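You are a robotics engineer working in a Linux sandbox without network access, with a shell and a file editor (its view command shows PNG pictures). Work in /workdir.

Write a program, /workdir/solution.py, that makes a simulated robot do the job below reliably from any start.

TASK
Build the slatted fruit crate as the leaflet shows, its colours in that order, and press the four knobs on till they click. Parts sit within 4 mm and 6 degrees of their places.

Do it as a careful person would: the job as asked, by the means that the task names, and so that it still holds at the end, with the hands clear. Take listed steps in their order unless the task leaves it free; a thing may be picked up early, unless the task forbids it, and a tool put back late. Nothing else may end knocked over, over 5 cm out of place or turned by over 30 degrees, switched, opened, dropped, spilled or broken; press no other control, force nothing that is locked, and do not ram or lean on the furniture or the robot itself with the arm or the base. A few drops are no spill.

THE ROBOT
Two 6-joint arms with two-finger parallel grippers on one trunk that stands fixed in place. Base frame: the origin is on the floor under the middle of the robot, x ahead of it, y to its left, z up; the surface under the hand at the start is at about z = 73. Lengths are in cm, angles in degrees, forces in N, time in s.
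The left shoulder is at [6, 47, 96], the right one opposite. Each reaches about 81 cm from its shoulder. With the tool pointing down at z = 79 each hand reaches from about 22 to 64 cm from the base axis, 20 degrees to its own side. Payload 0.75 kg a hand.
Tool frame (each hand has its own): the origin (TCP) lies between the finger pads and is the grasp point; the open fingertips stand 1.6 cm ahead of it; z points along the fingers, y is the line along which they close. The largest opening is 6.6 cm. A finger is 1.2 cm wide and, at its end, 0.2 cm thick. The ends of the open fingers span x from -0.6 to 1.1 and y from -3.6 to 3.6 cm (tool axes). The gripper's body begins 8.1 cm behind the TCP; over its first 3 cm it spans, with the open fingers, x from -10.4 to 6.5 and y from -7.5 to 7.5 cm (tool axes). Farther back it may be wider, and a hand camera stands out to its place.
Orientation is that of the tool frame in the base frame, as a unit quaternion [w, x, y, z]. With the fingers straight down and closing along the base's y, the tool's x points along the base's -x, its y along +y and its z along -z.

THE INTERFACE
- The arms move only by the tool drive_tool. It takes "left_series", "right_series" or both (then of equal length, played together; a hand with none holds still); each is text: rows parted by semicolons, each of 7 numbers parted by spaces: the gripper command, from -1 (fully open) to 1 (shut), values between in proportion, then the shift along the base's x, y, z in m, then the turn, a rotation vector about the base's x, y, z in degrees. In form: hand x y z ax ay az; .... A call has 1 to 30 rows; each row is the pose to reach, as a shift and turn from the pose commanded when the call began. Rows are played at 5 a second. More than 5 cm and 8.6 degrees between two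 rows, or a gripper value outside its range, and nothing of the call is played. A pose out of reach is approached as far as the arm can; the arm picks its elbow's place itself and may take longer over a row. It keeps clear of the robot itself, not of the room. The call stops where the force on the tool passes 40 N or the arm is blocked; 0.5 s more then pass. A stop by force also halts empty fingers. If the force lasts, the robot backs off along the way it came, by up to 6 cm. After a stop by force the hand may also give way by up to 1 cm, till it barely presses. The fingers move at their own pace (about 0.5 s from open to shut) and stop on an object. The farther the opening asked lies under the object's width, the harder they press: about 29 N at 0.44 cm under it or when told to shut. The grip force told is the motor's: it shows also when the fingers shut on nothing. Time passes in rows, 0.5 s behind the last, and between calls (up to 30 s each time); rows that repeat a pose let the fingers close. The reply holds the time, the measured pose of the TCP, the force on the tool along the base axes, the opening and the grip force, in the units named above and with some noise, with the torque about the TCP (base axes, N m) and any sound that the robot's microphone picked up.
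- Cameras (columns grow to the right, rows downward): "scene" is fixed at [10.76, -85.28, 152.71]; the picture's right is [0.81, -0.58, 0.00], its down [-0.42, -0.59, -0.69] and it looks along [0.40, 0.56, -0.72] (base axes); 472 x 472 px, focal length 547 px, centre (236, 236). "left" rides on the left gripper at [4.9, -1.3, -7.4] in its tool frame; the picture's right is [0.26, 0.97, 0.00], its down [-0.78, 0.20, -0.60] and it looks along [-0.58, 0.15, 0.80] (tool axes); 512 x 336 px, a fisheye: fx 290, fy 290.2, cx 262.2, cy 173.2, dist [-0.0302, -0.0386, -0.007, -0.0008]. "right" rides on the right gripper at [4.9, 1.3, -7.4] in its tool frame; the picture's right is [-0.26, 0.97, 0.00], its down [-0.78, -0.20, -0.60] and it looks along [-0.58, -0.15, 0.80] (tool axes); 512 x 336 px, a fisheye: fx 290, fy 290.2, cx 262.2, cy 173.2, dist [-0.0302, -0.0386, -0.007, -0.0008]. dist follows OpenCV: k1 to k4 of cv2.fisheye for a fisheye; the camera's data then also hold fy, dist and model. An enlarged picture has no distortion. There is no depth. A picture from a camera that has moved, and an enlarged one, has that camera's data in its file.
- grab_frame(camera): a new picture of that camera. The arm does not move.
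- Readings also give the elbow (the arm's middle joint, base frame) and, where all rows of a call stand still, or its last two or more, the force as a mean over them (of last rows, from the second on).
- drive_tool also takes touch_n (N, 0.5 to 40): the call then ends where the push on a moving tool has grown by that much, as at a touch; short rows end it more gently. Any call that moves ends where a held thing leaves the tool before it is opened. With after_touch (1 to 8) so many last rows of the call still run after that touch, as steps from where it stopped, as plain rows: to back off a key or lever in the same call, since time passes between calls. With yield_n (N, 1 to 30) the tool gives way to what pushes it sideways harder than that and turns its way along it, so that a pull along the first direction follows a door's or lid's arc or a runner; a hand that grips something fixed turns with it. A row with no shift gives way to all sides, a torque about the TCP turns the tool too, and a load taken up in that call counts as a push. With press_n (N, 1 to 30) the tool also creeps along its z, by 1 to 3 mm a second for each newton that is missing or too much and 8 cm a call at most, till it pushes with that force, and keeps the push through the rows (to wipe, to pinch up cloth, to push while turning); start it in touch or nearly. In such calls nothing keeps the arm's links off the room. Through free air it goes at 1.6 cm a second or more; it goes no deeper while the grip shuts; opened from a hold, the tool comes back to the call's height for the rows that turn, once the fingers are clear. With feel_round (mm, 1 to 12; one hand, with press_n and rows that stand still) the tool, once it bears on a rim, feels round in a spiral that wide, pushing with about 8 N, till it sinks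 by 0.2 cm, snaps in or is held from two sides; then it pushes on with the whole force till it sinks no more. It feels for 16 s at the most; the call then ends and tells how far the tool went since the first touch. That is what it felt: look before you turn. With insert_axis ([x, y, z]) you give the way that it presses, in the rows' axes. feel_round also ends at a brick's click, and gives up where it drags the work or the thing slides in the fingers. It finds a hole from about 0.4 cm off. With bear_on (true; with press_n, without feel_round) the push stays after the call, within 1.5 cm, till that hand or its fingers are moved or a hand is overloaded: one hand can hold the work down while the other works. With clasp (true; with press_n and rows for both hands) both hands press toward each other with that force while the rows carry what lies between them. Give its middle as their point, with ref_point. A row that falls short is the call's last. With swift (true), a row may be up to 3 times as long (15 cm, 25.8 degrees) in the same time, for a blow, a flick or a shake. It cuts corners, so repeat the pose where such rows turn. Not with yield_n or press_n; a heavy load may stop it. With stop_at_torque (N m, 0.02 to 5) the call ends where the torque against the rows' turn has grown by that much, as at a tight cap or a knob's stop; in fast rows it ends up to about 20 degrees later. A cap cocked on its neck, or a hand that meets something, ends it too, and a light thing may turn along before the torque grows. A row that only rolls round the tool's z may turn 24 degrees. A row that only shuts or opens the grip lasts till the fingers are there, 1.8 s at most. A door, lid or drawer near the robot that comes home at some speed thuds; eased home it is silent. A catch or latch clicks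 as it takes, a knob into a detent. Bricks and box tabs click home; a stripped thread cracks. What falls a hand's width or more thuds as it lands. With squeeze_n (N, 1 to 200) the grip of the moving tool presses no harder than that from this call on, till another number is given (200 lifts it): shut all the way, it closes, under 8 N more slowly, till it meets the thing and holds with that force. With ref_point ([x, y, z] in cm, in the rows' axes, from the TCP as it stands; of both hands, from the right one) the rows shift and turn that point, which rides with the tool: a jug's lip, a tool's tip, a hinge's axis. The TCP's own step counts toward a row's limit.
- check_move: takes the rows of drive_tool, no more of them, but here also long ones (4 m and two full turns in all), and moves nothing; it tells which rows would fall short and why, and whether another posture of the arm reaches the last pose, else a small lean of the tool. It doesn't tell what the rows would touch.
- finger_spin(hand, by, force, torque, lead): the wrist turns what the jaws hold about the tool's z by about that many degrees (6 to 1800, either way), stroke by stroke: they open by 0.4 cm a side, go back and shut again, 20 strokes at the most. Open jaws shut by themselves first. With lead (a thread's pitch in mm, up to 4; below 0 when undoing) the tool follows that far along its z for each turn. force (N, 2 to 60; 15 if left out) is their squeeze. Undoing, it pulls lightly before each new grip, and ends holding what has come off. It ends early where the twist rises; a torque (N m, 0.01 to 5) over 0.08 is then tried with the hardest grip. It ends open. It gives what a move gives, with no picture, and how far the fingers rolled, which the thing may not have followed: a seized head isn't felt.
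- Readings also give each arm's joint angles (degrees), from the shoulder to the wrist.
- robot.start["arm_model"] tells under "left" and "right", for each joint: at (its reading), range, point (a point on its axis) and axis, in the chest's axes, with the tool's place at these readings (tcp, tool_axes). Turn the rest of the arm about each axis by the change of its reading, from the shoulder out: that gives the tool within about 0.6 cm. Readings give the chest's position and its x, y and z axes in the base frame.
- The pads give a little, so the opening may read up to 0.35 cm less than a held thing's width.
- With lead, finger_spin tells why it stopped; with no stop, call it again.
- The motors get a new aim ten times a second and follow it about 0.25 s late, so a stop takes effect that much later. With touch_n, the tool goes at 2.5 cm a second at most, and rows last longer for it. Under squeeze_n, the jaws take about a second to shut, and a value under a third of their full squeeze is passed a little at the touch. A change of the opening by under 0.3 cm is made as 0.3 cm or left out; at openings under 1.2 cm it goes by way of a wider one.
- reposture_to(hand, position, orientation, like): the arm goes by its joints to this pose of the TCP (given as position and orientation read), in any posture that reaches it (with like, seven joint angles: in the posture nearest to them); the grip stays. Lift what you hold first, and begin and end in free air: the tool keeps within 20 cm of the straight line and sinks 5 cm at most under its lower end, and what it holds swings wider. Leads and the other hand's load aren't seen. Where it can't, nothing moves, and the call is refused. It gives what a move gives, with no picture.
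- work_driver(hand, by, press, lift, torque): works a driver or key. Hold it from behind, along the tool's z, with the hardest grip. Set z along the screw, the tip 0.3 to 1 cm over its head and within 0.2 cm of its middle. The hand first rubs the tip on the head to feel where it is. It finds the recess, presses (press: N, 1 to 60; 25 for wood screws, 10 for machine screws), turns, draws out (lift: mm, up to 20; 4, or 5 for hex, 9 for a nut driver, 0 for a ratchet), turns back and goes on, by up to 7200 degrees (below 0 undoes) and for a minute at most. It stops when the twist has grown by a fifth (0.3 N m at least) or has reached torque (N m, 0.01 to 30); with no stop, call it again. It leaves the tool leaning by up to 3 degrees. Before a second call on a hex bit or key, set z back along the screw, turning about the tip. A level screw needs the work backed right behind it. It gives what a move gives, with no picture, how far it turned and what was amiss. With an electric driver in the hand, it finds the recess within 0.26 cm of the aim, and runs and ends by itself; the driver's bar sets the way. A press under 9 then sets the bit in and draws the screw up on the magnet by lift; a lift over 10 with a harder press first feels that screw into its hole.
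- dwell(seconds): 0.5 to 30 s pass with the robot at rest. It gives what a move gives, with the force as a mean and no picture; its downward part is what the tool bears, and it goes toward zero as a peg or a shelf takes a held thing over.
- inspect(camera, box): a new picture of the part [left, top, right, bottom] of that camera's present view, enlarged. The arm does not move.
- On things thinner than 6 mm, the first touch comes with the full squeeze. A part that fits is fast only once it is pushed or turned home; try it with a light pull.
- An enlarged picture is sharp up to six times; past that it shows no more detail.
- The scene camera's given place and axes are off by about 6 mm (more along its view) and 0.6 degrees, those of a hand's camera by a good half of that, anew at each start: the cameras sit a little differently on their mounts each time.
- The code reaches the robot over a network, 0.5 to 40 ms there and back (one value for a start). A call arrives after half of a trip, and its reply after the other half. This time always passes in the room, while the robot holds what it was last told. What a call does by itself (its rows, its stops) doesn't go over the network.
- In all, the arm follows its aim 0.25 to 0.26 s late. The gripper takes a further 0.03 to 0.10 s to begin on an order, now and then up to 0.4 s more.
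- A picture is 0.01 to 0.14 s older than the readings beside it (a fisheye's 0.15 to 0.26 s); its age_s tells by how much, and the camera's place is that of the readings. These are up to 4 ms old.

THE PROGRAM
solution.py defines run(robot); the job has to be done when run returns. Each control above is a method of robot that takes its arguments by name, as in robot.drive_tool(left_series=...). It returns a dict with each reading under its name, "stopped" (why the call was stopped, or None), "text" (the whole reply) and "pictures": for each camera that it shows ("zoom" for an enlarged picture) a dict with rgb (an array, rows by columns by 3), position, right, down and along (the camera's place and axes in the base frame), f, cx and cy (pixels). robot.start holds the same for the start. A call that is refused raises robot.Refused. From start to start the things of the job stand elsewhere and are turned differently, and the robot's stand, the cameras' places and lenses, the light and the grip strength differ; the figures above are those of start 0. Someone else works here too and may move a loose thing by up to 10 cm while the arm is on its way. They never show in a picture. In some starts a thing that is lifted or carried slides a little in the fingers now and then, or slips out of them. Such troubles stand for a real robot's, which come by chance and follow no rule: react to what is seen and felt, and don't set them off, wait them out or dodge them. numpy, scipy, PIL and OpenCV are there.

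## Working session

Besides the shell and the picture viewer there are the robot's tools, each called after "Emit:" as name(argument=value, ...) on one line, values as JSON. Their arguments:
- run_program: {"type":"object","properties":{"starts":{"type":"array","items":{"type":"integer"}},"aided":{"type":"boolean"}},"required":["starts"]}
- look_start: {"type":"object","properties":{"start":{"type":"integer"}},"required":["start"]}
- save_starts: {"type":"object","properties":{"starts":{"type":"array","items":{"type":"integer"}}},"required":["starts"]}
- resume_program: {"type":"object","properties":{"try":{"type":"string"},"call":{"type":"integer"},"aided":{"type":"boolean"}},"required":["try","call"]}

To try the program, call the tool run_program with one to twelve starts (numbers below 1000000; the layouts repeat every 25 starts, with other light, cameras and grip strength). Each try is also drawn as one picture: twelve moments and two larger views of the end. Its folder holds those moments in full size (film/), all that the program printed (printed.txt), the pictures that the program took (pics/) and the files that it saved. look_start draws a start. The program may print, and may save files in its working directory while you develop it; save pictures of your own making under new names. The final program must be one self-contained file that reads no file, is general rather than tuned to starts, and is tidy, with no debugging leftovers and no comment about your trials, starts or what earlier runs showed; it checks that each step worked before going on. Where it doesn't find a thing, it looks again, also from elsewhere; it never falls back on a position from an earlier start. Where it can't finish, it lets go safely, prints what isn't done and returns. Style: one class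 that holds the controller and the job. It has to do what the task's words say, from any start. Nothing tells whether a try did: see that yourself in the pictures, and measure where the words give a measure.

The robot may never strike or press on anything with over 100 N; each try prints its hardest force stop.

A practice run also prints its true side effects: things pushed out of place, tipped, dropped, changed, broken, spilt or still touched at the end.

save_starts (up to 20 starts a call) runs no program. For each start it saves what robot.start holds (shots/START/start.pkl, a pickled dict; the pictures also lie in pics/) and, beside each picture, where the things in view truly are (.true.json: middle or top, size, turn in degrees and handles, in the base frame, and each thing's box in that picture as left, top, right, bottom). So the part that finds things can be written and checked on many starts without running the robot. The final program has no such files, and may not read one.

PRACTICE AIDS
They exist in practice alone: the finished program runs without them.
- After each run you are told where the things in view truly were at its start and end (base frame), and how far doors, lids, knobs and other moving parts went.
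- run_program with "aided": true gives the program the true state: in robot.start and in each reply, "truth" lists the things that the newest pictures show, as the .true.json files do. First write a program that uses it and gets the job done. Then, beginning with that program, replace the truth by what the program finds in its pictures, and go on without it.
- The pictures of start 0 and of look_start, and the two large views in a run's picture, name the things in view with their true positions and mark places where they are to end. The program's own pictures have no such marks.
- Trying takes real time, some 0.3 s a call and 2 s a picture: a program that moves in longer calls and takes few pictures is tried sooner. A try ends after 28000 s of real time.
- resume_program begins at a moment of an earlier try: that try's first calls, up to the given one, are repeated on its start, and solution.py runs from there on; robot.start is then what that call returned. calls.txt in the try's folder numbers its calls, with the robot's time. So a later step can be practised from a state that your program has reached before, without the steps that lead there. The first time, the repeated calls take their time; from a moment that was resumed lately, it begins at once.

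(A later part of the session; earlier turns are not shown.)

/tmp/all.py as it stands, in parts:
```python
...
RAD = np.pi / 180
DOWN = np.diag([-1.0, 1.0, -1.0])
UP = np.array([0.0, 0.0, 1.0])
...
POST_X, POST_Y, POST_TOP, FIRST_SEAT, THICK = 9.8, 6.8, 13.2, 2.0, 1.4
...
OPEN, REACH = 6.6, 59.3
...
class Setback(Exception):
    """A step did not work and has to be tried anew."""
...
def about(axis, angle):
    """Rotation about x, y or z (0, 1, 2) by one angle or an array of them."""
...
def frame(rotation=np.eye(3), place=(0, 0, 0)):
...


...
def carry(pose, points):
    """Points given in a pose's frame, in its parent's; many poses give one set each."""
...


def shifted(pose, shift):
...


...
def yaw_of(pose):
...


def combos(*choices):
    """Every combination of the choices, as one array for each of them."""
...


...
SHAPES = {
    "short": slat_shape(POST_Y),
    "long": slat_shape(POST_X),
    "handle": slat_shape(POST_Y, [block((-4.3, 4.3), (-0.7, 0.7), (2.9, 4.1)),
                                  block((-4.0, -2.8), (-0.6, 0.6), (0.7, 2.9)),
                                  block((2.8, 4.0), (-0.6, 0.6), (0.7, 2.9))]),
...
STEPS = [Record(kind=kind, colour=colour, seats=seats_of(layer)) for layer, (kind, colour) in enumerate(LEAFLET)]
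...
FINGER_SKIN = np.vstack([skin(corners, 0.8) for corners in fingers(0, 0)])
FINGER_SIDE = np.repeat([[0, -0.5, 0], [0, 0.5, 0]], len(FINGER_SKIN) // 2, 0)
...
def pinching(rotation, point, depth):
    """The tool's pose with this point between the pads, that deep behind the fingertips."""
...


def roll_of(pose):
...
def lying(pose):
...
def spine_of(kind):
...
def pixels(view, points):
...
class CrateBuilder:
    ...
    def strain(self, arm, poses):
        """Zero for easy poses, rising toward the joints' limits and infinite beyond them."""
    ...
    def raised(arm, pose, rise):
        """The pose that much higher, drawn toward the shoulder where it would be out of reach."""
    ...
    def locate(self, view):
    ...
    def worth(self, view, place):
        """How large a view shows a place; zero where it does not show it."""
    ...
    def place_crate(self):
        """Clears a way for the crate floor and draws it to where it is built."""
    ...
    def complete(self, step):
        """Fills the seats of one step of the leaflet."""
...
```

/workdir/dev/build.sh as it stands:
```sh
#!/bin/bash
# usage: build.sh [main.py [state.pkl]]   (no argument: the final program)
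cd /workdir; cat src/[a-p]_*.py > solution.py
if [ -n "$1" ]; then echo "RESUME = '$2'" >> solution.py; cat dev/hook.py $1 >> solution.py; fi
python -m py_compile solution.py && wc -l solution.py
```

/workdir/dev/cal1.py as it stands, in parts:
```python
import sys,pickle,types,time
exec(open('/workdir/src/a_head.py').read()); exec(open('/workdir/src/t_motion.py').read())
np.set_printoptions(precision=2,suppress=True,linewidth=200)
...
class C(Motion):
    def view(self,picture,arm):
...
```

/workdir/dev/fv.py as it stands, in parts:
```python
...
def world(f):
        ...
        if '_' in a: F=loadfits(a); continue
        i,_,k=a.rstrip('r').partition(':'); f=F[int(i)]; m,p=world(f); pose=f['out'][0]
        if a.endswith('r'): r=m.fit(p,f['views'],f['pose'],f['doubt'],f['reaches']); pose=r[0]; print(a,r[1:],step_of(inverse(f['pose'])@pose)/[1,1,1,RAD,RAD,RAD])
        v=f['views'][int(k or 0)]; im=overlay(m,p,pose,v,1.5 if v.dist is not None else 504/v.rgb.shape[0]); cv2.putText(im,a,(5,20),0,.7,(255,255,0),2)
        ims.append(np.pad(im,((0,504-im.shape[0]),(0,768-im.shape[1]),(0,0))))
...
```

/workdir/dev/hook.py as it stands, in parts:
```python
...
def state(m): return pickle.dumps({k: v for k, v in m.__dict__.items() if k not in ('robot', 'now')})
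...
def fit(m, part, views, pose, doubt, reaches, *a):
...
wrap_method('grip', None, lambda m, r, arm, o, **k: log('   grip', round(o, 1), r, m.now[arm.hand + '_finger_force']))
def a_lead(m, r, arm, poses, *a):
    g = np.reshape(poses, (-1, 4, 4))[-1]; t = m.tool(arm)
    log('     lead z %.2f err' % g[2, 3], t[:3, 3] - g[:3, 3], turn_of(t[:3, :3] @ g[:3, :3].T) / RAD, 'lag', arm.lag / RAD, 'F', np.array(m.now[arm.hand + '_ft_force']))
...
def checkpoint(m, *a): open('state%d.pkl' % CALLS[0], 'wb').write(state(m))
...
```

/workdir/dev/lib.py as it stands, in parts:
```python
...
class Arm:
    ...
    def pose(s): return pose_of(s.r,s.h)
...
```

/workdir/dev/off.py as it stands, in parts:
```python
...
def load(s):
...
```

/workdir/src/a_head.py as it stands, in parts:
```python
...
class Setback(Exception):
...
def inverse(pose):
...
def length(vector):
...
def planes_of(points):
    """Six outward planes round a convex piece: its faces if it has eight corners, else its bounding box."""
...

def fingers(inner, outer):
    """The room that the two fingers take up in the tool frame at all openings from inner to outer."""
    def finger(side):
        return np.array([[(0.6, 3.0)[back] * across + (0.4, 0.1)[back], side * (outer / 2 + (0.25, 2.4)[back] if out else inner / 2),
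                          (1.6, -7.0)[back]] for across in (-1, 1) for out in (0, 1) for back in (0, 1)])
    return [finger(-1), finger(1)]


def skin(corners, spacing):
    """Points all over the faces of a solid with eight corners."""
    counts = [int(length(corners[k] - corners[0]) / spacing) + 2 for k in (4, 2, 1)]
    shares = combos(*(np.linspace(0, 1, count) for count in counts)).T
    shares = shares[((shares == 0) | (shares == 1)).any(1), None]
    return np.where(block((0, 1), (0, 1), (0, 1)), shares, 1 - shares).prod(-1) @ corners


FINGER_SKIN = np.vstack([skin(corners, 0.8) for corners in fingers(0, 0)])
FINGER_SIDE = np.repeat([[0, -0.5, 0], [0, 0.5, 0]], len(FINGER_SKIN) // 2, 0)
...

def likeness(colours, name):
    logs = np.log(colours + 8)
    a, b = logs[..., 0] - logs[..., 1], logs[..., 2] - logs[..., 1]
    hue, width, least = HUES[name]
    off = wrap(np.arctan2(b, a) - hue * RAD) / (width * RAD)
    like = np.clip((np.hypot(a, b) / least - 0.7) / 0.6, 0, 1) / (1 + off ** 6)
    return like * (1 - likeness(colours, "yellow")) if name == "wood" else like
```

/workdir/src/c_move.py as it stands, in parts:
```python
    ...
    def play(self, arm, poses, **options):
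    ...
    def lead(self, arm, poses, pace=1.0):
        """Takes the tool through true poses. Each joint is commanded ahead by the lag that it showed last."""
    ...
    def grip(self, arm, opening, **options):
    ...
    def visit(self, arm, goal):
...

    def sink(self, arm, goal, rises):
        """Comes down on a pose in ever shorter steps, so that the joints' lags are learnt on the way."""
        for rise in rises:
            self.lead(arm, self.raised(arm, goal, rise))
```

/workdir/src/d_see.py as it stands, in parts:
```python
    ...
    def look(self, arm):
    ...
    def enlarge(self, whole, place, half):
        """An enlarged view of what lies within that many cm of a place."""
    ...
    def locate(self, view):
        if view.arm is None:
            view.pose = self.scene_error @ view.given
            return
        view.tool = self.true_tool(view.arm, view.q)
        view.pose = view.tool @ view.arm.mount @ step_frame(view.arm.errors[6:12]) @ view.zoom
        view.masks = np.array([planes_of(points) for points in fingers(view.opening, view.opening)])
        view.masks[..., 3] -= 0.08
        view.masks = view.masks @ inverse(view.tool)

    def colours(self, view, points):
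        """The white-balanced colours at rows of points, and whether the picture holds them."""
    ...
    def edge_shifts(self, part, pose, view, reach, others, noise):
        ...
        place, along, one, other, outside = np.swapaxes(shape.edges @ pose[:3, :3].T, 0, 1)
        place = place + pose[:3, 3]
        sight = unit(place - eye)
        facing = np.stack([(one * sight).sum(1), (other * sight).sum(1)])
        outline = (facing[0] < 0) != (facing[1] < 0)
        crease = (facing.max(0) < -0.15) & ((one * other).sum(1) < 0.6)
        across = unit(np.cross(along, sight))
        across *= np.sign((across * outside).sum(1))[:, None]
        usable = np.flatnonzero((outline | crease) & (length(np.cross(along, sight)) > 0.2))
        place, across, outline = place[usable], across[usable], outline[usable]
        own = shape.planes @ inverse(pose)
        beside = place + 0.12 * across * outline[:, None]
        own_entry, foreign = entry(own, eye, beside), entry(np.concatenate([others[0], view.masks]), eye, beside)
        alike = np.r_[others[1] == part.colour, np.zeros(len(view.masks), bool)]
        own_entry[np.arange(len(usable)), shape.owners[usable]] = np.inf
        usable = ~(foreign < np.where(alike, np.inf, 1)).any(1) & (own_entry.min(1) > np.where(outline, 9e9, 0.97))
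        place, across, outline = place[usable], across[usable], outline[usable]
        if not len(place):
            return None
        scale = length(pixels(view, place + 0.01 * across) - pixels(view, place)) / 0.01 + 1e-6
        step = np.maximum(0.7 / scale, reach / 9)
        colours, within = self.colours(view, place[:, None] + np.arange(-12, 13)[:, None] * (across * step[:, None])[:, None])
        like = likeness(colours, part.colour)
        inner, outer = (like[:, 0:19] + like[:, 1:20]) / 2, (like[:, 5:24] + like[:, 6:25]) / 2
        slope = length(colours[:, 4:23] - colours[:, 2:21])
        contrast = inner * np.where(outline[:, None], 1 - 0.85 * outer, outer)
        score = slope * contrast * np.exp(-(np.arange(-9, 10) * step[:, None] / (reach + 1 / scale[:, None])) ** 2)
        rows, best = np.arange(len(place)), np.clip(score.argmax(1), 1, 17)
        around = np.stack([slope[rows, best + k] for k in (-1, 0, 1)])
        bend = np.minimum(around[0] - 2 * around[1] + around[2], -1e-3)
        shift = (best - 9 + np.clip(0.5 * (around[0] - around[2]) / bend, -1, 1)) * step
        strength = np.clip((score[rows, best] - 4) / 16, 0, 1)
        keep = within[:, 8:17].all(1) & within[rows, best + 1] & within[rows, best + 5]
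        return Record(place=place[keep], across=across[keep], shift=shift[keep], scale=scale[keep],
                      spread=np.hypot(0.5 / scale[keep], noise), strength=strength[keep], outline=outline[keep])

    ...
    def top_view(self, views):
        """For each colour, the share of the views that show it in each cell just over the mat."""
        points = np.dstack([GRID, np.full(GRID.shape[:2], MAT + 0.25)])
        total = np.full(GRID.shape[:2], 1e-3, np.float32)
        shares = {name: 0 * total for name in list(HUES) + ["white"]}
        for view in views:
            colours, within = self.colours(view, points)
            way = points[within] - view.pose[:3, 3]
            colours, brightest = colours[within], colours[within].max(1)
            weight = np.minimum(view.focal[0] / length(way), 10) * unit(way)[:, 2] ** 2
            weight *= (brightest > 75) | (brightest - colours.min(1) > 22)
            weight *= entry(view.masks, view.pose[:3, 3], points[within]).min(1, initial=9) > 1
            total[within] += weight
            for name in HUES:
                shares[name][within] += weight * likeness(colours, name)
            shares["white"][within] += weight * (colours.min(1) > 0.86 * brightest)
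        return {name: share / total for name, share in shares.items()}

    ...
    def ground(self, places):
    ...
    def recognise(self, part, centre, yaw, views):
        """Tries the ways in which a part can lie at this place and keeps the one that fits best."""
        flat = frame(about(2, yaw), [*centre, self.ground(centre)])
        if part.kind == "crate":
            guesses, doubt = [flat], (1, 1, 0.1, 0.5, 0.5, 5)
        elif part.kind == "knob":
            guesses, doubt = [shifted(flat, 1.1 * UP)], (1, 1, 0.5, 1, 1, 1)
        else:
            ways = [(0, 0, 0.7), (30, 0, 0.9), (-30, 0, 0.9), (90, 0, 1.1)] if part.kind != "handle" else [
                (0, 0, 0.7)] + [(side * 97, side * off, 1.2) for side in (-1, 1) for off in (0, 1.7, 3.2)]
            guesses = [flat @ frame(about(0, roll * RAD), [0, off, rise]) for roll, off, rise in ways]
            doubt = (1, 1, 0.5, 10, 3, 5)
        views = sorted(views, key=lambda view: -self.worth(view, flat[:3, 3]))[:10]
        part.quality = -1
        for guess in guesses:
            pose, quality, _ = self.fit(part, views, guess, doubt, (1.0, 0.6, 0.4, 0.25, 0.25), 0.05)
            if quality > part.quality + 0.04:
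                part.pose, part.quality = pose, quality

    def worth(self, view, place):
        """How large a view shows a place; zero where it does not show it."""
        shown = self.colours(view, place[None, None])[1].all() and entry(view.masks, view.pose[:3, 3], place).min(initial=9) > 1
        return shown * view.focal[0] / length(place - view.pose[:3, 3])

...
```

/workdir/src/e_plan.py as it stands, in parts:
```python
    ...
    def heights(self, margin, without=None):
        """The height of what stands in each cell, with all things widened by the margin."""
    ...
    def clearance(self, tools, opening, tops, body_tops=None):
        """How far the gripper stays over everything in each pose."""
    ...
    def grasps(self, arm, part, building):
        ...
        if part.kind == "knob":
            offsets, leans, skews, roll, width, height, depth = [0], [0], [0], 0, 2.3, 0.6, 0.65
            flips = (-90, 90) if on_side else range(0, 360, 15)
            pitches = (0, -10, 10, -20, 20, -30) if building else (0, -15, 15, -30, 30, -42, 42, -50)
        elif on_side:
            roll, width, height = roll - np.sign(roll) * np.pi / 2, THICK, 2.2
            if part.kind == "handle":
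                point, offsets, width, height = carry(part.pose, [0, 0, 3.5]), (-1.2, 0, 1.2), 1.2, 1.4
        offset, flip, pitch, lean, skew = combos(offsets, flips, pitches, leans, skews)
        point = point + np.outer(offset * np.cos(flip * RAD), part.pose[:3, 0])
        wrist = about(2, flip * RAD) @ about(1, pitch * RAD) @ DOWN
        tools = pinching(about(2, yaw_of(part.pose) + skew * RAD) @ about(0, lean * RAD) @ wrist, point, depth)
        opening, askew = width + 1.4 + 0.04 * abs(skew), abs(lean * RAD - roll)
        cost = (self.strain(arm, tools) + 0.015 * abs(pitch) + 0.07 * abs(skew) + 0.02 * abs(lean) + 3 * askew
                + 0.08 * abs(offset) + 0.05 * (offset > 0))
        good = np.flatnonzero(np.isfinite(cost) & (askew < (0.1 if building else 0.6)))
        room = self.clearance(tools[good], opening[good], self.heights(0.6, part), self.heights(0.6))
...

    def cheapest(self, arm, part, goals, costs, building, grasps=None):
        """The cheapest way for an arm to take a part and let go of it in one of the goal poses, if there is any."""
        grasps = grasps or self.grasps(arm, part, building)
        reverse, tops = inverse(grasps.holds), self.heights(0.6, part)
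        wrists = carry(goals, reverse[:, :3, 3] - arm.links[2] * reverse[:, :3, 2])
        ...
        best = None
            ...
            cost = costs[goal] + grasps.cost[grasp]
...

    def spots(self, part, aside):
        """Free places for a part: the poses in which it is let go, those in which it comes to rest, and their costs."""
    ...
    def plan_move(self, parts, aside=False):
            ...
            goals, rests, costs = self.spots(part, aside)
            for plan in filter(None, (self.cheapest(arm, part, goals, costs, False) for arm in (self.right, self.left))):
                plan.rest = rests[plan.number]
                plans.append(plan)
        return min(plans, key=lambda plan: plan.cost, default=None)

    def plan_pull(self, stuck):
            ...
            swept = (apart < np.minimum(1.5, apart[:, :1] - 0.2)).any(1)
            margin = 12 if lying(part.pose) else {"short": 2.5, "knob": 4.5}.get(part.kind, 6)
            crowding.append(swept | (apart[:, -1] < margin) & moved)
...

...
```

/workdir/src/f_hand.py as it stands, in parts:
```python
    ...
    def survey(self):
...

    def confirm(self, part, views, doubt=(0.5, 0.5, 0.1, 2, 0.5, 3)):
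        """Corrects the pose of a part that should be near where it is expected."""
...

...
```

View /tmp/m.png

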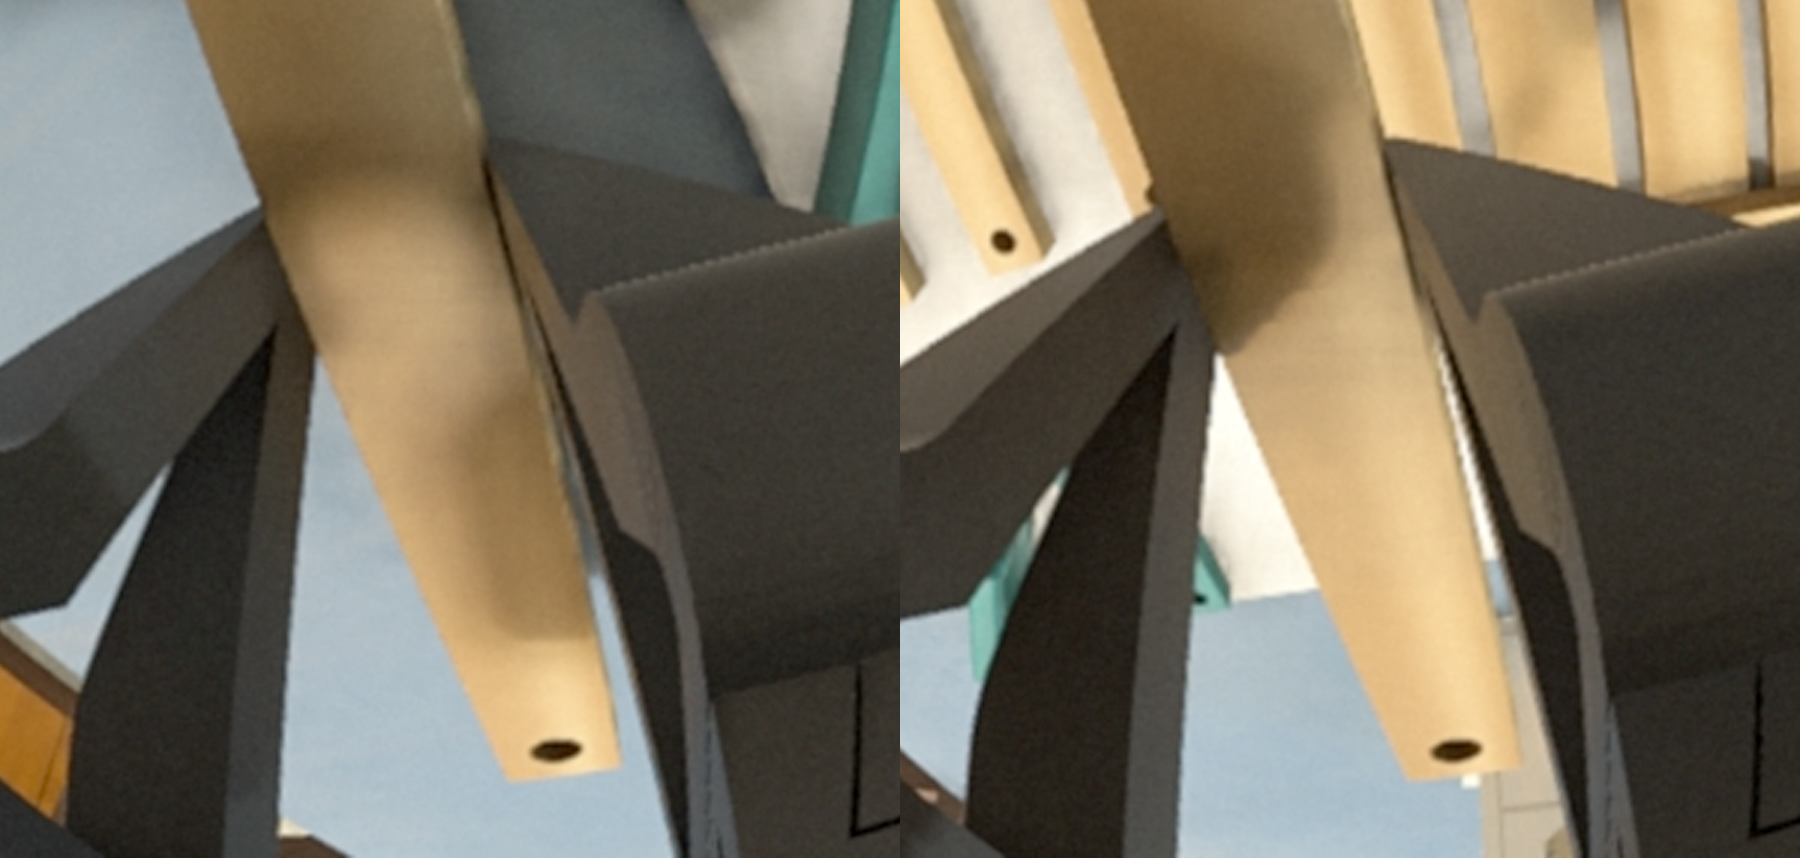

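```bash
cd /workdir && python - <<'E'
import re
p='src/a_head.py'; s=open(p).read()
old=s[s.index('def fingers(inner, outer):'):s.index('def skin(')]
new='''def finger(side, opening=0.0, hollow=0.0):
    """The corners of one finger in the tool frame; toward the palm its inner face falls back by the hollow."""
    return np.array([[(0.6, 3.0)[back] * across + (0.4, 0.1)[back],
                      side * (opening / 2 + ((0, hollow), (0.25, 2.4))[out][back]), (1.6, -7.0)[back]]
                     for across in (-1, 1) for out in (0, 1) for back in (0, 1)])


'''
s=s.replace(old,new).replace("FINGER_SKIN = np.vstack([skin(corners, 0.8) for corners in fingers(0, 0)])","FINGER_SKIN = np.vstack([skin(finger(side), 0.8) for side in (-1, 1)])")
open(p,'w').write(s)
p='src/d_see.py'; s=open(p).read()
s=s.replace('''        view.masks = np.array([planes_of(points) for points in fingers(view.opening, view.opening)])
        view.masks[..., 3] -= 0.08
        view.masks = view.masks @ inverse(view.tool)
''','''        view.masks = np.array([planes_of(finger(side, view.opening, 0.8)) for side in (-1, 1)]) @ inverse(view.tool)
''')
s=s.replace('''        usable = np.flatnonzero((outline | crease) & (length(np.cross(along, sight)) > 0.2))
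        place, across, outline = place[usable], across[usable], outline[usable]
''','''        wall = np.where(other.any(1), 0, np.where((outside * sight).sum(1) < 0, 1, -1))
        usable = np.flatnonzero((outline | crease) & (length(np.cross(along, sight)) > 0.2))
        place, across, outline, wall = place[usable], across[usable], outline[usable], wall[usable]
''')
s=s.replace('''        place, across, outline = place[usable], across[usable], outline[usable]
        if not len(place):''','''        place, across, outline, wall = place[usable], across[usable], outline[usable], wall[usable, None]
        if not len(place):''')
s=s.replace('''        contrast = inner * np.where(outline[:, None], 1 - 0.85 * outer, outer)
''','''        darker = colours[:, 4:23].sum(2) < colours[:, 2:21].sum(2)
        contrast = np.where(outline[:, None], 1 - 0.85 * outer, outer)
        contrast = inner * np.where(wall, np.maximum(darker, contrast * (wall < 0)), contrast)
''')
s=s.replace('''within[rows, best + 5]
''','''within[rows, best + 5]
        keep &= ~gripper_black(colours[:, 7:12]).all(1) | (view.arm is None)
''')
s=s.replace('''            weight *= (brightest > 75) | (brightest - colours.min(1) > 22)
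''','''            weight *= ~gripper_black(colours)
''').replace('''            colours, brightest = colours[within], colours[within].max(1)
''','''            colours = colours[within]
''').replace("(colours.min(1) > 0.86 * brightest)","(colours.min(1) > 0.86 * colours.max(1))")
open(p,'w').write(s)
p='src/a_head.py'; s=open(p).read()
s=s.replace('''def likeness(colours, name):''','''def gripper_black(colours):
    return (colours.max(-1) < 80) & (np.ptp(colours, axis=-1) < 20)


def likeness(colours, name):''')
open(p,'w').write(s)
p='dev/fv.py'; s=open(p).read()
s=s.replace("i,_,k=a.rstrip('r').partition(':'); f=F[int(i)]; m,p=world(f); pose=f['out'][0]","i,_,k=a.rstrip('r').partition(':'); f=F[int(i)]; m,p=world(f); pose=f['out'][0]\n        for v in f['views']:\n            if v.arm: v.masks=np.array([planes_of(finger(side,v.opening,.8)) for side in (-1,1)])@inverse(v.tool)")
open(p,'w').write(s)
E
OMP_NUM_THREADS=1 python dev/fv.py 011_start2 15r 16r
```

```text
15r (0.978399447959066, 78) [ 0.05 -0.03  0.01 -0.08 -0.43 -0.92]
16r (0.9473724794678131, 62) [ 0.01 -0.01 -0.02  0.23 -0.21  0.06]
```

View /tmp/m.png

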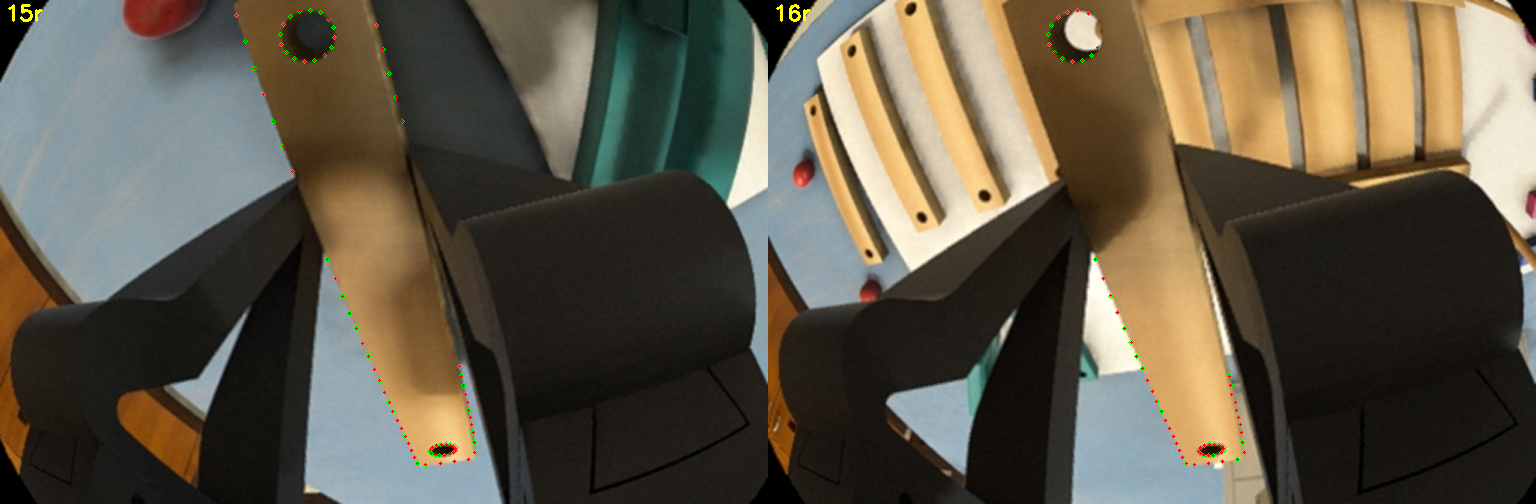

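```bash
cd /workdir && for r in 006_start0 007_start0 008_start5 010_start5; do echo $r $(ls runs/$r/pics | grep -c png) $(ls runs/$r/pics | grep zoom.png | tr '\n' ' '); ls runs/$r | tr '\n' ' '; echo; done; cat > /tmp/k.py <<'E'
exec(open('/workdir/dev/off.py').read())
ims=[]
for s in (0,5,6):
    d,views,st=pickle.load(open(f'/tmp/map{s}.pkl','rb')); m=CrateBuilder.__new__(CrateBuilder); m.__dict__=d
    for v in views: m.locate(v)
    for p in m.parts:
        if p.kind=='knob' and p.pose[2,3]<74.4:
            c=p.pose[:3,3]; print(s,c); row=[]
            for v in sorted(views,key=lambda v:-m.worth(v,c))[:8]:
                u=pixels(v,c); h=int(2.0*m.worth(v,c))+2
                row.append(cv2.resize(cv2.getRectSubPix(v.rgb,(2*h,2*h),tuple(map(float,u))),(160,160),interpolation=cv2.INTER_CUBIC))
            ims.append(np.hstack(row))
cv2.imwrite('/tmp/m.png',np.vstack(ims)[...,::-1])
E
OMP_NUM_THREADS=1 python /tmp/k.py
```

```text
006_start0 16 025_zoom.png 027_zoom.png 032_zoom.png 034_zoom.png
calls.txt film film.png pics printed.txt solution.py 
007_start0 27 006_zoom.png 008_zoom.png 014_zoom.png 020_zoom.png 026_zoom.png 032_zoom.png 038_zoom.png 044_zoom.png 049_zoom.png 053_zoom.png 055_zoom.png 058_zoom.png
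calls.txt film film.png pics printed.txt solution.py 
008_start5 3
calls.txt film film.png log.pkl pics printed.txt solution.py 
010_start5 9
calls.txt film film.png log.pkl pics printed.txt solution.py 
0 [ 25.65 -11.39  74.13]
5 [ 31.08 -10.89  74.32]
5 [31.96 21.94 74.03]
6 [ 22.35 -14.32  74.12]
```

View /tmp/m.png

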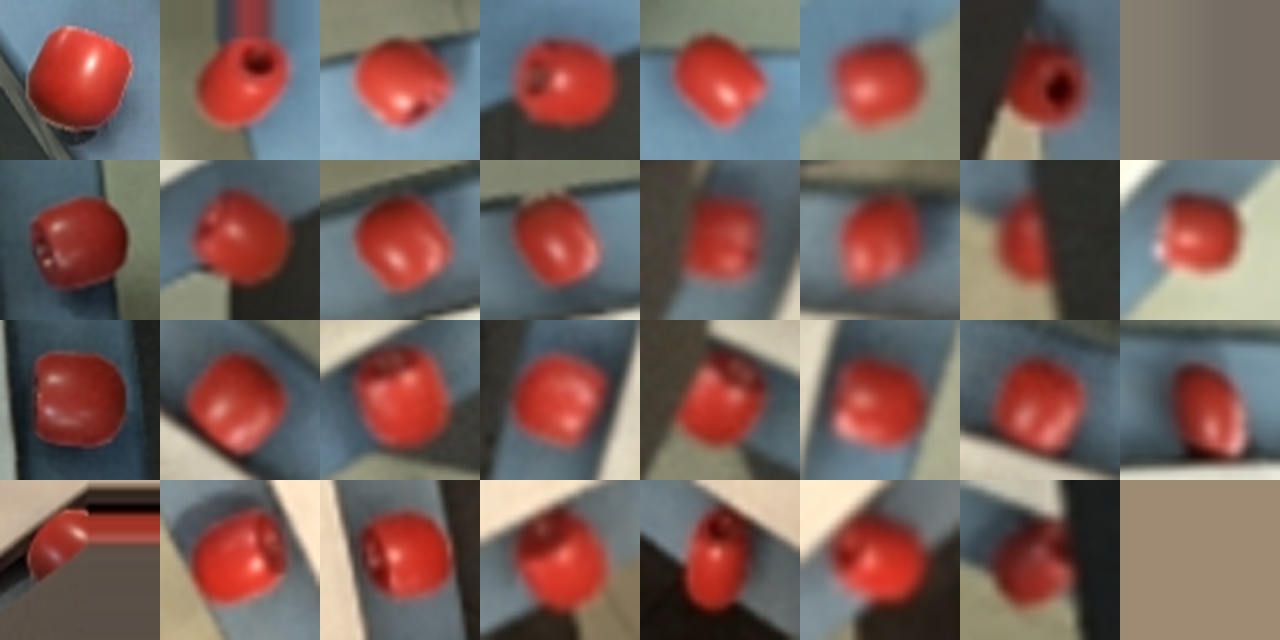

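```bash
cd /workdir && python - <<'E'
p='src/e_plan.py'; s=open(p).read()
old=s[s.index("        offset, flip, pitch, lean, skew = combos(offsets"):s.index("    def cheapest(")]
new='''        offset, flip, pitch, lean, skew, play = combos(offsets, flips, pitches, leans, skews, (0.7, 1.3))
        point = point + np.outer(offset * np.cos(flip * RAD), part.pose[:3, 0])
        wrist, slant = about(2, flip * RAD) @ about(1, pitch * RAD) @ DOWN, about(2, skew * RAD) @ about(0, lean * RAD)
        tools, askew = pinching(about(2, yaw_of(part.pose)) @ slant @ wrist, point, depth), abs(lean * RAD - roll)
        opening = width + 2 * play
        if part.kind != "knob":
            pads = carry(pinching(slant @ wrist, np.zeros(3), depth), FINGER_SKIN)
            spread = (slant @ wrist)[:, 1:2, 1] * FINGER_SIDE[:, 1]
            clear = (width * np.cos(roll) + height * abs(np.sin(roll))) / 2 + play[:, None]
            opening = np.where(pads[..., 2] < height / 2 + 0.3, (clear * np.sign(spread) - pads[..., 1]) / spread, 0).max(1)
        cost = (self.strain(arm, tools) + 0.015 * abs(pitch) + 0.07 * abs(skew) + 0.02 * abs(lean) + 3 * askew
                + 0.08 * abs(offset) + 0.05 * (offset > 0) + (0.2 + 0.03 * abs(skew)) * (play < 1))
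        good = np.flatnonzero(np.isfinite(cost) & (askew < (0.1 if building else 0.6)) & (opening < OPEN))
        room = self.clearance(tools[good], opening[good], self.heights(0.6, part), self.heights(0.6))
        back = np.full(len(cost), 9.0)
        back[good] = np.clip(0.25 - room, 0, None) / -tools[good, 2, 2]
        tools = shifted(tools, -back[:, None] * tools[:, :3, 2])
        squared = pinching(about(2, yaw_of(part.pose)) @ about(0, roll) @ wrist, point, depth - back)
        bite = ((depth - back) * np.cos(pitch * RAD) + 0.4 * abs(np.sin(pitch * RAD))
                + (height * np.cos(askew) - width * np.sin(askew)) / 2)
        cost = np.where(bite > (0.6 if building else 0.2), cost + 8 * np.clip(0.8 - bite, 0, None), np.inf)
        variants = 2 * len(leans) * len(skews)
        best = np.arange(0, len(cost), variants) + cost.reshape(-1, variants).argmin(1)
        best = best[np.isfinite(cost[best])]
        return Record(tools=tools[best], holds=inverse(squared[best]) @ part.pose, opening=opening[best],
                      cost=cost[best], width=width)

'''
s=s.replace(old,new)
s=s.replace('''margin = 12 if lying(part.pose) else {"short": 2.5, "knob": 4.5}.get(part.kind, 6)''','''margin = 12 if lying(part.pose) else {"handle": 6, "knob": 4.5}.get(part.kind, 2.5)''')
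s=s.replace('''            for plan in filter(None, (self.cheapest(arm, part, goals, costs, False) for arm in (self.right, self.left))):
                plan.rest = rests[plan.number]
                plans.append(plan)
''','''            for plan in filter(None, (self.cheapest(arm, part, goals, costs, False) for arm in (self.right, self.left))):
                plan.rest, plan.aside = rests[plan.number], aside
                plans.append(plan)
''')
open(p,'w').write(s)

p='src/d_see.py'; s=open(p).read()
old=s[s.index('''        if part.kind == "crate":
            guesses, doubt = [flat]'''):s.index("    def worth(")]
new='''        if part.kind == "crate":
            guesses = [(flat, (1, 1, 0.1, 0.5, 0.5, 5))]
        elif part.kind == "knob":
            guesses = [(shifted(flat, 1.1 * UP), (1, 1, 0.5, 1, 1, 1))]
        else:
            ways = [(0, 0, 0.7), (30, 0, 0.9), (-30, 0, 0.9), (90, 0, 1.1)] if part.kind != "handle" else [
                (0, 0, 0.7)] + [(side * 97, side * off, 1.2) for side in (-1, 1) for off in (0, 1.7, 3.2)]
            guesses = [(flat @ frame(about(0, roll * RAD), [0, off, rise]), (1, 1, 0.5, 10, 3, 5)) for roll, off, rise in ways]
            if np.ptp(self.ground(carry(flat, SHAPES[part.kind].corners))) == 0:
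                guesses.insert(0, (guesses[0][0], (1, 1, 0.03, 0.3, 0.2, 5)))
        views = sorted(views, key=lambda view: -self.worth(view, flat[:3, 3]))[:10]
        part.quality = -1
        for guess, doubt in guesses:
            pose, quality, _ = self.fit(part, views, guess, doubt, (1.0, 0.6, 0.4, 0.25, 0.25), 0.05)
            if quality > part.quality + 0.07:
                part.pose, part.quality = pose, quality

'''
s=s.replace(old,new)
open(p,'w').write(s)

p='src/c_move.py'; s=open(p).read()
old=s[s.index("    def sink("):]
new='''    def sink(self, arm, goal, rises, give=0.5):
        """Comes down on a pose in ever shorter steps, so that the joints' lags are learnt on the way.
        Tells whether it got there without being held up by more than so much."""
        for number, rise in enumerate(rises):
            pose = self.raised(arm, goal, rise)
            self.lead(arm, pose)
            if number > 1 and self.tool(arm)[2, 3] > pose[2, 3] + give:
                return False
        return True

    def lift(self, arm, *rises, pace=1.0):
        self.lead(arm, self.raised(arm, self.tool(arm), np.array(rises)), pace)
'''
s=s.replace(old,new)
open(p,'w').write(s)

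p='src/f_hand.py'; s=open(p).read()
old=s[s.index("    def confirm("):]
new='''    def confirm(self, part, views, doubt=(0.5, 0.5, 0.1, 2, 0.5, 3), guesses=()):
        """Corrects the pose of a part that should be near where it is expected, or else near one of the guesses."""
        best = 0.0
        for guess in (part.pose, *guesses):
            pose, quality, count = self.fit(part, views, guess, doubt, (0.9, 0.6, 0.35, 0.2, 0.15))
            if count >= 6 and quality > max(0.4, best + 0.03):
                part.pose, best = pose, quality
            if best > 0.8:
                break
        if not best:
            raise Setback(f"the {part.colour} {part.kind} part is not where it should be")
        for other in self.parts if part is self.crate else []:
            if other.state == "built":
                other.pose = part.pose @ other.seat

    def check_hold(self, arm, view):
        """Measures how the held part sits in the fingers, in which it may have slid or drooped."""
        part, pads = arm.load, frame(place=[0.42, 0, 1])
        part.pose = view.tool @ arm.hold
        if part.kind == "knob":
            self.confirm(part, [view], (0.3, 0.3, 0.12, 1, 1, 1))
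        else:
            slides, droops = combos((0, -1.2, 1.2), (0, -7, 7, -15, 15))[:, 1:]
            guesses = view.tool @ pads @ frame(about(1, droops * RAD)) @ inverse(pads) @ arm.hold
            self.confirm(part, [view], (0.5, 0.2, 0.3, 3, 4, 2), guesses @ frame(place=np.outer(slides, [1, 0, 0])))
        arm.hold = inverse(view.tool) @ part.pose

    # Handling

    def pick(self, plan):
        arm, part = plan.arm, plan.part
        arm.opening, grasp = plan.opening, inverse(part.pose) @ plan.tool
        self.visit(arm, self.raised(arm, plan.tool, 5.5))
        self.confirm(part, [self.look(arm)])
        tool = part.pose @ grasp
        if not self.sink(arm, shifted(tool, (plan.tool[2, 3] - tool[2, 3]) * UP), (3.2, 1.8, 0.6, 0.15, 0)):
            raise Setback(f"the fingers did not get round the {part.colour} {part.kind} part")
        if abs(self.grip(arm, 0) - plan.width) > 0.6:
            raise Setback(f"the fingers missed the {part.colour} {part.kind} part")
        arm.load, arm.hold, part.state = part, plan.hold, "held"
        self.lift(arm, 1.5, 4, pace=0.5)
        self.check_hold(arm, self.look(arm))

    def release(self, arm):
        arm.load.state, arm.load = "loose", None
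        self.grip(arm, self.now[arm.hand + "_opening"] + 1.4)

    def put(self, arm, goal, rest):
        part, tool = arm.load, goal @ inverse(arm.hold)
        tool = shifted(tool, max(0.1, 0.2 - self.clearance(tool, 3.4, self.heights(0))) * UP)
        self.visit(arm, self.raised(arm, tool, 3.5))
        self.sink(arm, tool, (1.5, 0.5, 0.1))
        self.release(arm)
        part.pose = rest
        if abs(roll_of(goal) - roll_of(rest)) > 0.1:
            tool = self.tool(arm)
            self.lead(arm, shifted(tool, tool[:3, 2] * [-4, -4, 0] + 0.3 * UP), 0.4)
        self.lift(arm, 2.5, 5.5)
        self.confirm(part, [self.look(arm)], (0.7, 0.7, 0.1, 2, 0.5, 4))

    def lay_down(self, arm, aside):
        """Lays the held part on the best free place that the hold, as it has turned out, allows."""
        goals, rests, costs = self.spots(arm.load, aside)
        grasp = Record(tools=[None], holds=arm.hold[None], opening=[None], cost=np.zeros(1), width=2.2)
        plan = self.cheapest(arm, arm.load, goals, costs, False, grasp)
        if plan is None:
            raise Setback(f"there is no place for the {arm.load.colour} {arm.load.kind} part")
        self.put(arm, plan.goal, rests[plan.number])

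    def move(self, plan):
        self.pick(plan)
        self.lay_down(plan.arm, plan.aside)

    def pull(self, pull):
        """Slides the crate floor along a path, holding one of its beams lightly."""
        arm = self.right
        arm.opening = 4.2
        self.visit(arm, self.raised(arm, self.crate.pose @ pull.grip, 6))
        self.confirm(self.crate, [self.look(arm)], (0.5, 0.5, 0.05, 0.2, 0.2, 3))
        if not self.sink(arm, self.crate.pose @ pull.grip, (3.2, 1.8, 0.6, 0.15, 0)):
            raise Setback("the fingers did not get round the crate floor's beam")
        if abs(self.grip(arm, 0, squeeze_n=9) - 2.4) > 0.7:
            raise Setback("the fingers missed the crate floor")
        for end in pull.path[1:]:
            self.lead(arm, end @ pull.grip, 0.4)
        self.crate.pose = pull.path[-1]
        self.grip(arm, 4.2, squeeze_n=200)
        self.lift(arm, 3, 6, 9, 12)
        self.confirm(self.crate, [self.look(arm)], (1, 1, 0.05, 0.2, 0.2, 5))

    def sight(self, arm):
        """Measures the held part, if any, and the crate in one picture."""
        view = self.look(arm)
        if arm.load:
            self.check_hold(arm, view)
        self.confirm(self.crate, [view], (0.3, 0.3, 0.08, 0.25, 0.25, 1.5))
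        return view

    def miss(self, pose, kind, seat):
        """Where the holes of a part in this pose are, measured from their seat, in the base's axes."""
        holes = spine_of(kind)[::10]
        return carry(pose, holes) - carry(self.crate.pose @ seat, holes)

    def aim_at(self, arm, seat, rise):
        return shifted(self.crate.pose @ seat, rise * UP) @ inverse(arm.hold)

    def align(self, arm, seat, tips):
        """Brings the held part's holes just over the posts' tips."""
        for rise in (1.6, 1.1, 0.8, 0.6, 0.45, 0.35, 0.3, 0.25):
            self.lead(arm, self.aim_at(arm, seat, tips + rise))
            if rise < 0.7 and length(self.miss(self.tool(arm) @ arm.hold, arm.load.kind, seat)[:, :2]).max() < 0.09:
                break

    def engage(self, arm, seat, tips):
        """Sets the held slat on its two posts; tells whether both have come through."""
        self.lead(arm, self.aim_at(arm, seat, tips + 2.5))
        self.sight(arm)
        self.align(arm, seat, tips)
        if not self.sink(arm, self.aim_at(arm, seat, tips), (0.1, -0.3, -0.8, -1.4, -2.0), 0.4):
            return False
        self.sight(arm)
        miss = self.miss(arm.load.pose, arm.load.kind, seat)
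        return miss[:, 2].max() < tips - 1 and length(miss[:, :2]).max() < 0.5

    def thread(self, arm, seat):
        part, tips = arm.load, POST_TOP + THICK / 2 - seat[2, 3]
        self.visit(arm, self.aim_at(arm, seat, tips + 4))
        for _ in range(4):
            if self.engage(arm, seat, tips):
                break
            self.lift(arm, 1, 2.5, 5, pace=0.5)
        else:
            raise Setback("the slat does not go onto the posts")
        lowest = max(0.15, 0.2 - self.clearance(self.aim_at(arm, seat, 0), 3.6, self.heights(0.6)))
        self.sink(arm, self.aim_at(arm, seat, 0), np.linspace(tips - 2, lowest, int((tips - 2 - lowest) / 1.5) + 2)[1:], 0.8)
        self.release(arm)
        part.pose = self.crate.pose @ seat
        self.lift(arm, *np.linspace(0, tips - lowest + 3, 5)[1:])
        view = self.sight(arm)
        part.pose = self.crate.pose @ seat
        self.confirm(part, [view], (0.05, 0.05, 0.5, 1, 3, 0.3))
        self.miss(part.pose, part.kind, seat)
        part.state, part.seat = "built", seat

    def build_in(self, plan, seat):
        self.pick(plan)
        self.thread(plan.arm, seat)
'''
s=s.replace(old,new)
open(p,'w').write(s)
p='dev/hook.py'; s=open(p).read()
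s=s.replace("def a_lead(m, r, arm, poses, *a):","def a_lead(m, r, arm, poses, *a, **k):")
open(p,'w').write(s)
E
cat > dev/m1.py <<'E'
def main(m):
    m.survey()
    if os.getcwd().endswith('start5'):
        shots=[]; arm=m.right
        sel=[p for p in m.parts if p.kind in('knob','handle') and length(p.pose[:2,3]-arm.shoulder[:2])<52]
        for p in sel:
            c=p.pose[:3,3]; row=[]
            for yaw,pitch in ((0,0),(90,0),(180,0),(-90,0),(90,30),(-90,30),(0,30),(180,30)):
                t=pinching(about(2,yaw*RAD)@about(1,pitch*RAD)@DOWN,c,-6 if p.kind=='knob' else -10)
                if np.isinf(m.strain(arm,t)) or m.clearance(t,6.6,m.heights(1.5))<1.5: continue
                m.visit(arm,t); v=m.look(arm); row.append((v,m.enlarge(v,c,2.5 if p.kind=='knob' else 7)))
            shots.append((p,row))
        pickle.dump((state(m),shots),open('shots.pkl','wb'))
        return
    m.place_crate()
    for step in STEPS[:7]: m.complete(step)
    checkpoint(m)
E
OMP_NUM_THREADS=1 python dev/per1.py 0 2 3 5 6 8 9 11 > /tmp/per.txt 2>&1 &
sleep 200; cat /tmp/per.txt
```

```text
start 0 t 3.0 2.1 9.8 [] [0.08 0.29 0.1 ] [ 0.15 -0.1   0.21] 18 -2
   crate wood [-0.02  0.06  0.05] dyaw 0.9 tilt 0/0 0.71
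   knob [ 29.46 -39.89  74.99] 0.84   knob [45.33 -9.86 74.89] 0.82   knob [30.95 -4.19 74.9 ] 0.82   knob [ 25.65 -11.39  74.12] 0.65
start 2 t 2.9 2.2 10.8 [] [0.57 0.07 0.41] [-0.16  0.02 -0.39] 18 -2
   crate wood [0.07 0.05 0.07] dyaw 0.2 tilt 0/0 0.7
   knob [ 29.59 -26.36  74.94] 0.87   knob [ 46.04 -33.8   74.95] 0.83   knob [ 36.23 -24.95  74.96] 0.83   knob [25.27 -2.57 74.91] 0.8
start 3 t 2.6 2.2 10.2 [] [ 0.28 -0.19  0.58] [ 0.4  -0.07  0.65] 18 -2
   crate wood [-0.06  0.01  0.07] dyaw -0.3 tilt 0/0 0.7
   short wood [ 0.08 -0.05  0.01] dyaw -0.6 tilt 28/29 0.75
   short wood [-0.14 -0.24  0.09] dyaw -0.5 tilt 21/21 0.73
   knob [ 31.55 -40.73  74.96] 0.82   knob [29.71 -3.76 74.93] 0.76   knob [32.11 -8.64 74.94] 0.74   knob [ 29.03 -24.35  74.97] 0.74
start 5 t 2.7 2.3 10.7 [] [ 0.39  0.19 -0.03] [-0.36 -0.1   0.57] 18 -2
   crate wood [ 0.02 -0.02  0.02] dyaw -0.7 tilt 0/0 0.61
   handle teal [-0.19 -0.21 -0.01] dyaw -1.0 tilt 9/10 0.72
   handle teal [-0.4  -0.12 -0.06] dyaw 0.2 tilt 98/97 0.63
   knob [ 39.1  -23.8   74.96] 0.9   knob [43.86 -6.34 75.01] 0.87   knob [ 31.07 -10.89  74.29] 0.65   knob [31.96 21.94 74.03] 0.64
start 6 t 3.1 2.3 11.1 [] [ 0.03  0.43 -0.59] [-0.26  0.15  0.38] 18 -2
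   crate wood [0.   0.07 0.1 ] dyaw -0.0 tilt 0/0 0.73
   handle teal [ 0.08 -0.07  0.01] dyaw 0.2 tilt 10/10 0.68
   knob [31.32 -9.99 74.92] 0.83   knob [42.95  2.94 75.  ] 0.8   knob [31.44  2.6  74.98] 0.8   knob [ 22.25 -14.3   74.04] 0.59
start 8 t 2.7 2.1 9.8 [] [ 0.04 -0.04  0.13] [-0.07 -0.3   0.27] 18 -2
   crate wood [-0.06  0.19  0.14] dyaw 0.5 tilt 0/0 0.74
   knob [ 43.1  -17.1   74.93] 0.88   knob [ 35.7  -18.14  74.92] 0.87   knob [42.6   3.56 75.01] 0.86   knob [35.44 15.08 74.98] 0.73
start 9 t 3.1 2.0 9.8 [] [-0.08 -0.21 -0.79] [ 0.1  -0.18  0.75] 18 -2
   crate wood [0.02 0.   0.05] dyaw -0.7 tilt 0/0 0.67
   short wood [-0.11 -0.54  0.13] dyaw -1.1 tilt 89/90 0.54
   knob [ 53.27 -34.18  74.89] 0.84   knob [ 39.86 -15.61  74.89] 0.81   knob [ 32.48 -12.22  74.93] 0.8   knob [30.   -3.66 74.95] 0.74
start 11 t 2.6 2.2 10.6 [] [-0.04 -0.08 -0.1 ] [ 0.06  0.22 -0.05] 18 -2
   crate wood [0.09 0.05 0.09] dyaw 0.3 tilt 0/0 0.68
   handle teal [ 0.02 -0.34  0.02] dyaw -0.7 tilt 5/5 0.66
   handle teal [ 0.17 -0.43  0.02] dyaw 0.4 tilt 97/97 0.63
   knob [ 34.51 -19.59  74.84] 0.79   knob [ 31.09 -25.73  74.88] 0.78   knob [31.09 -6.15 75.  ] 0.76   knob [ 29.94 -21.27  74.87] 0.75
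```

```bash
cd /workdir && (OMP_NUM_THREADS=1 python dev/dry.py 0 2 3 5 > /tmp/d1.txt 2>&1 & OMP_NUM_THREADS=1 python dev/dry.py 6 8 9 11 > /tmp/d2.txt 2>&1; wait); cat /tmp/d1.txt /tmp/d2.txt | cut -c1-150; dev/build.sh dev/m1.py
```

```text
Still running in the background as job /tmp/bash_jobs.1000/31ff6f8f4fb2 (pid 2993).
```

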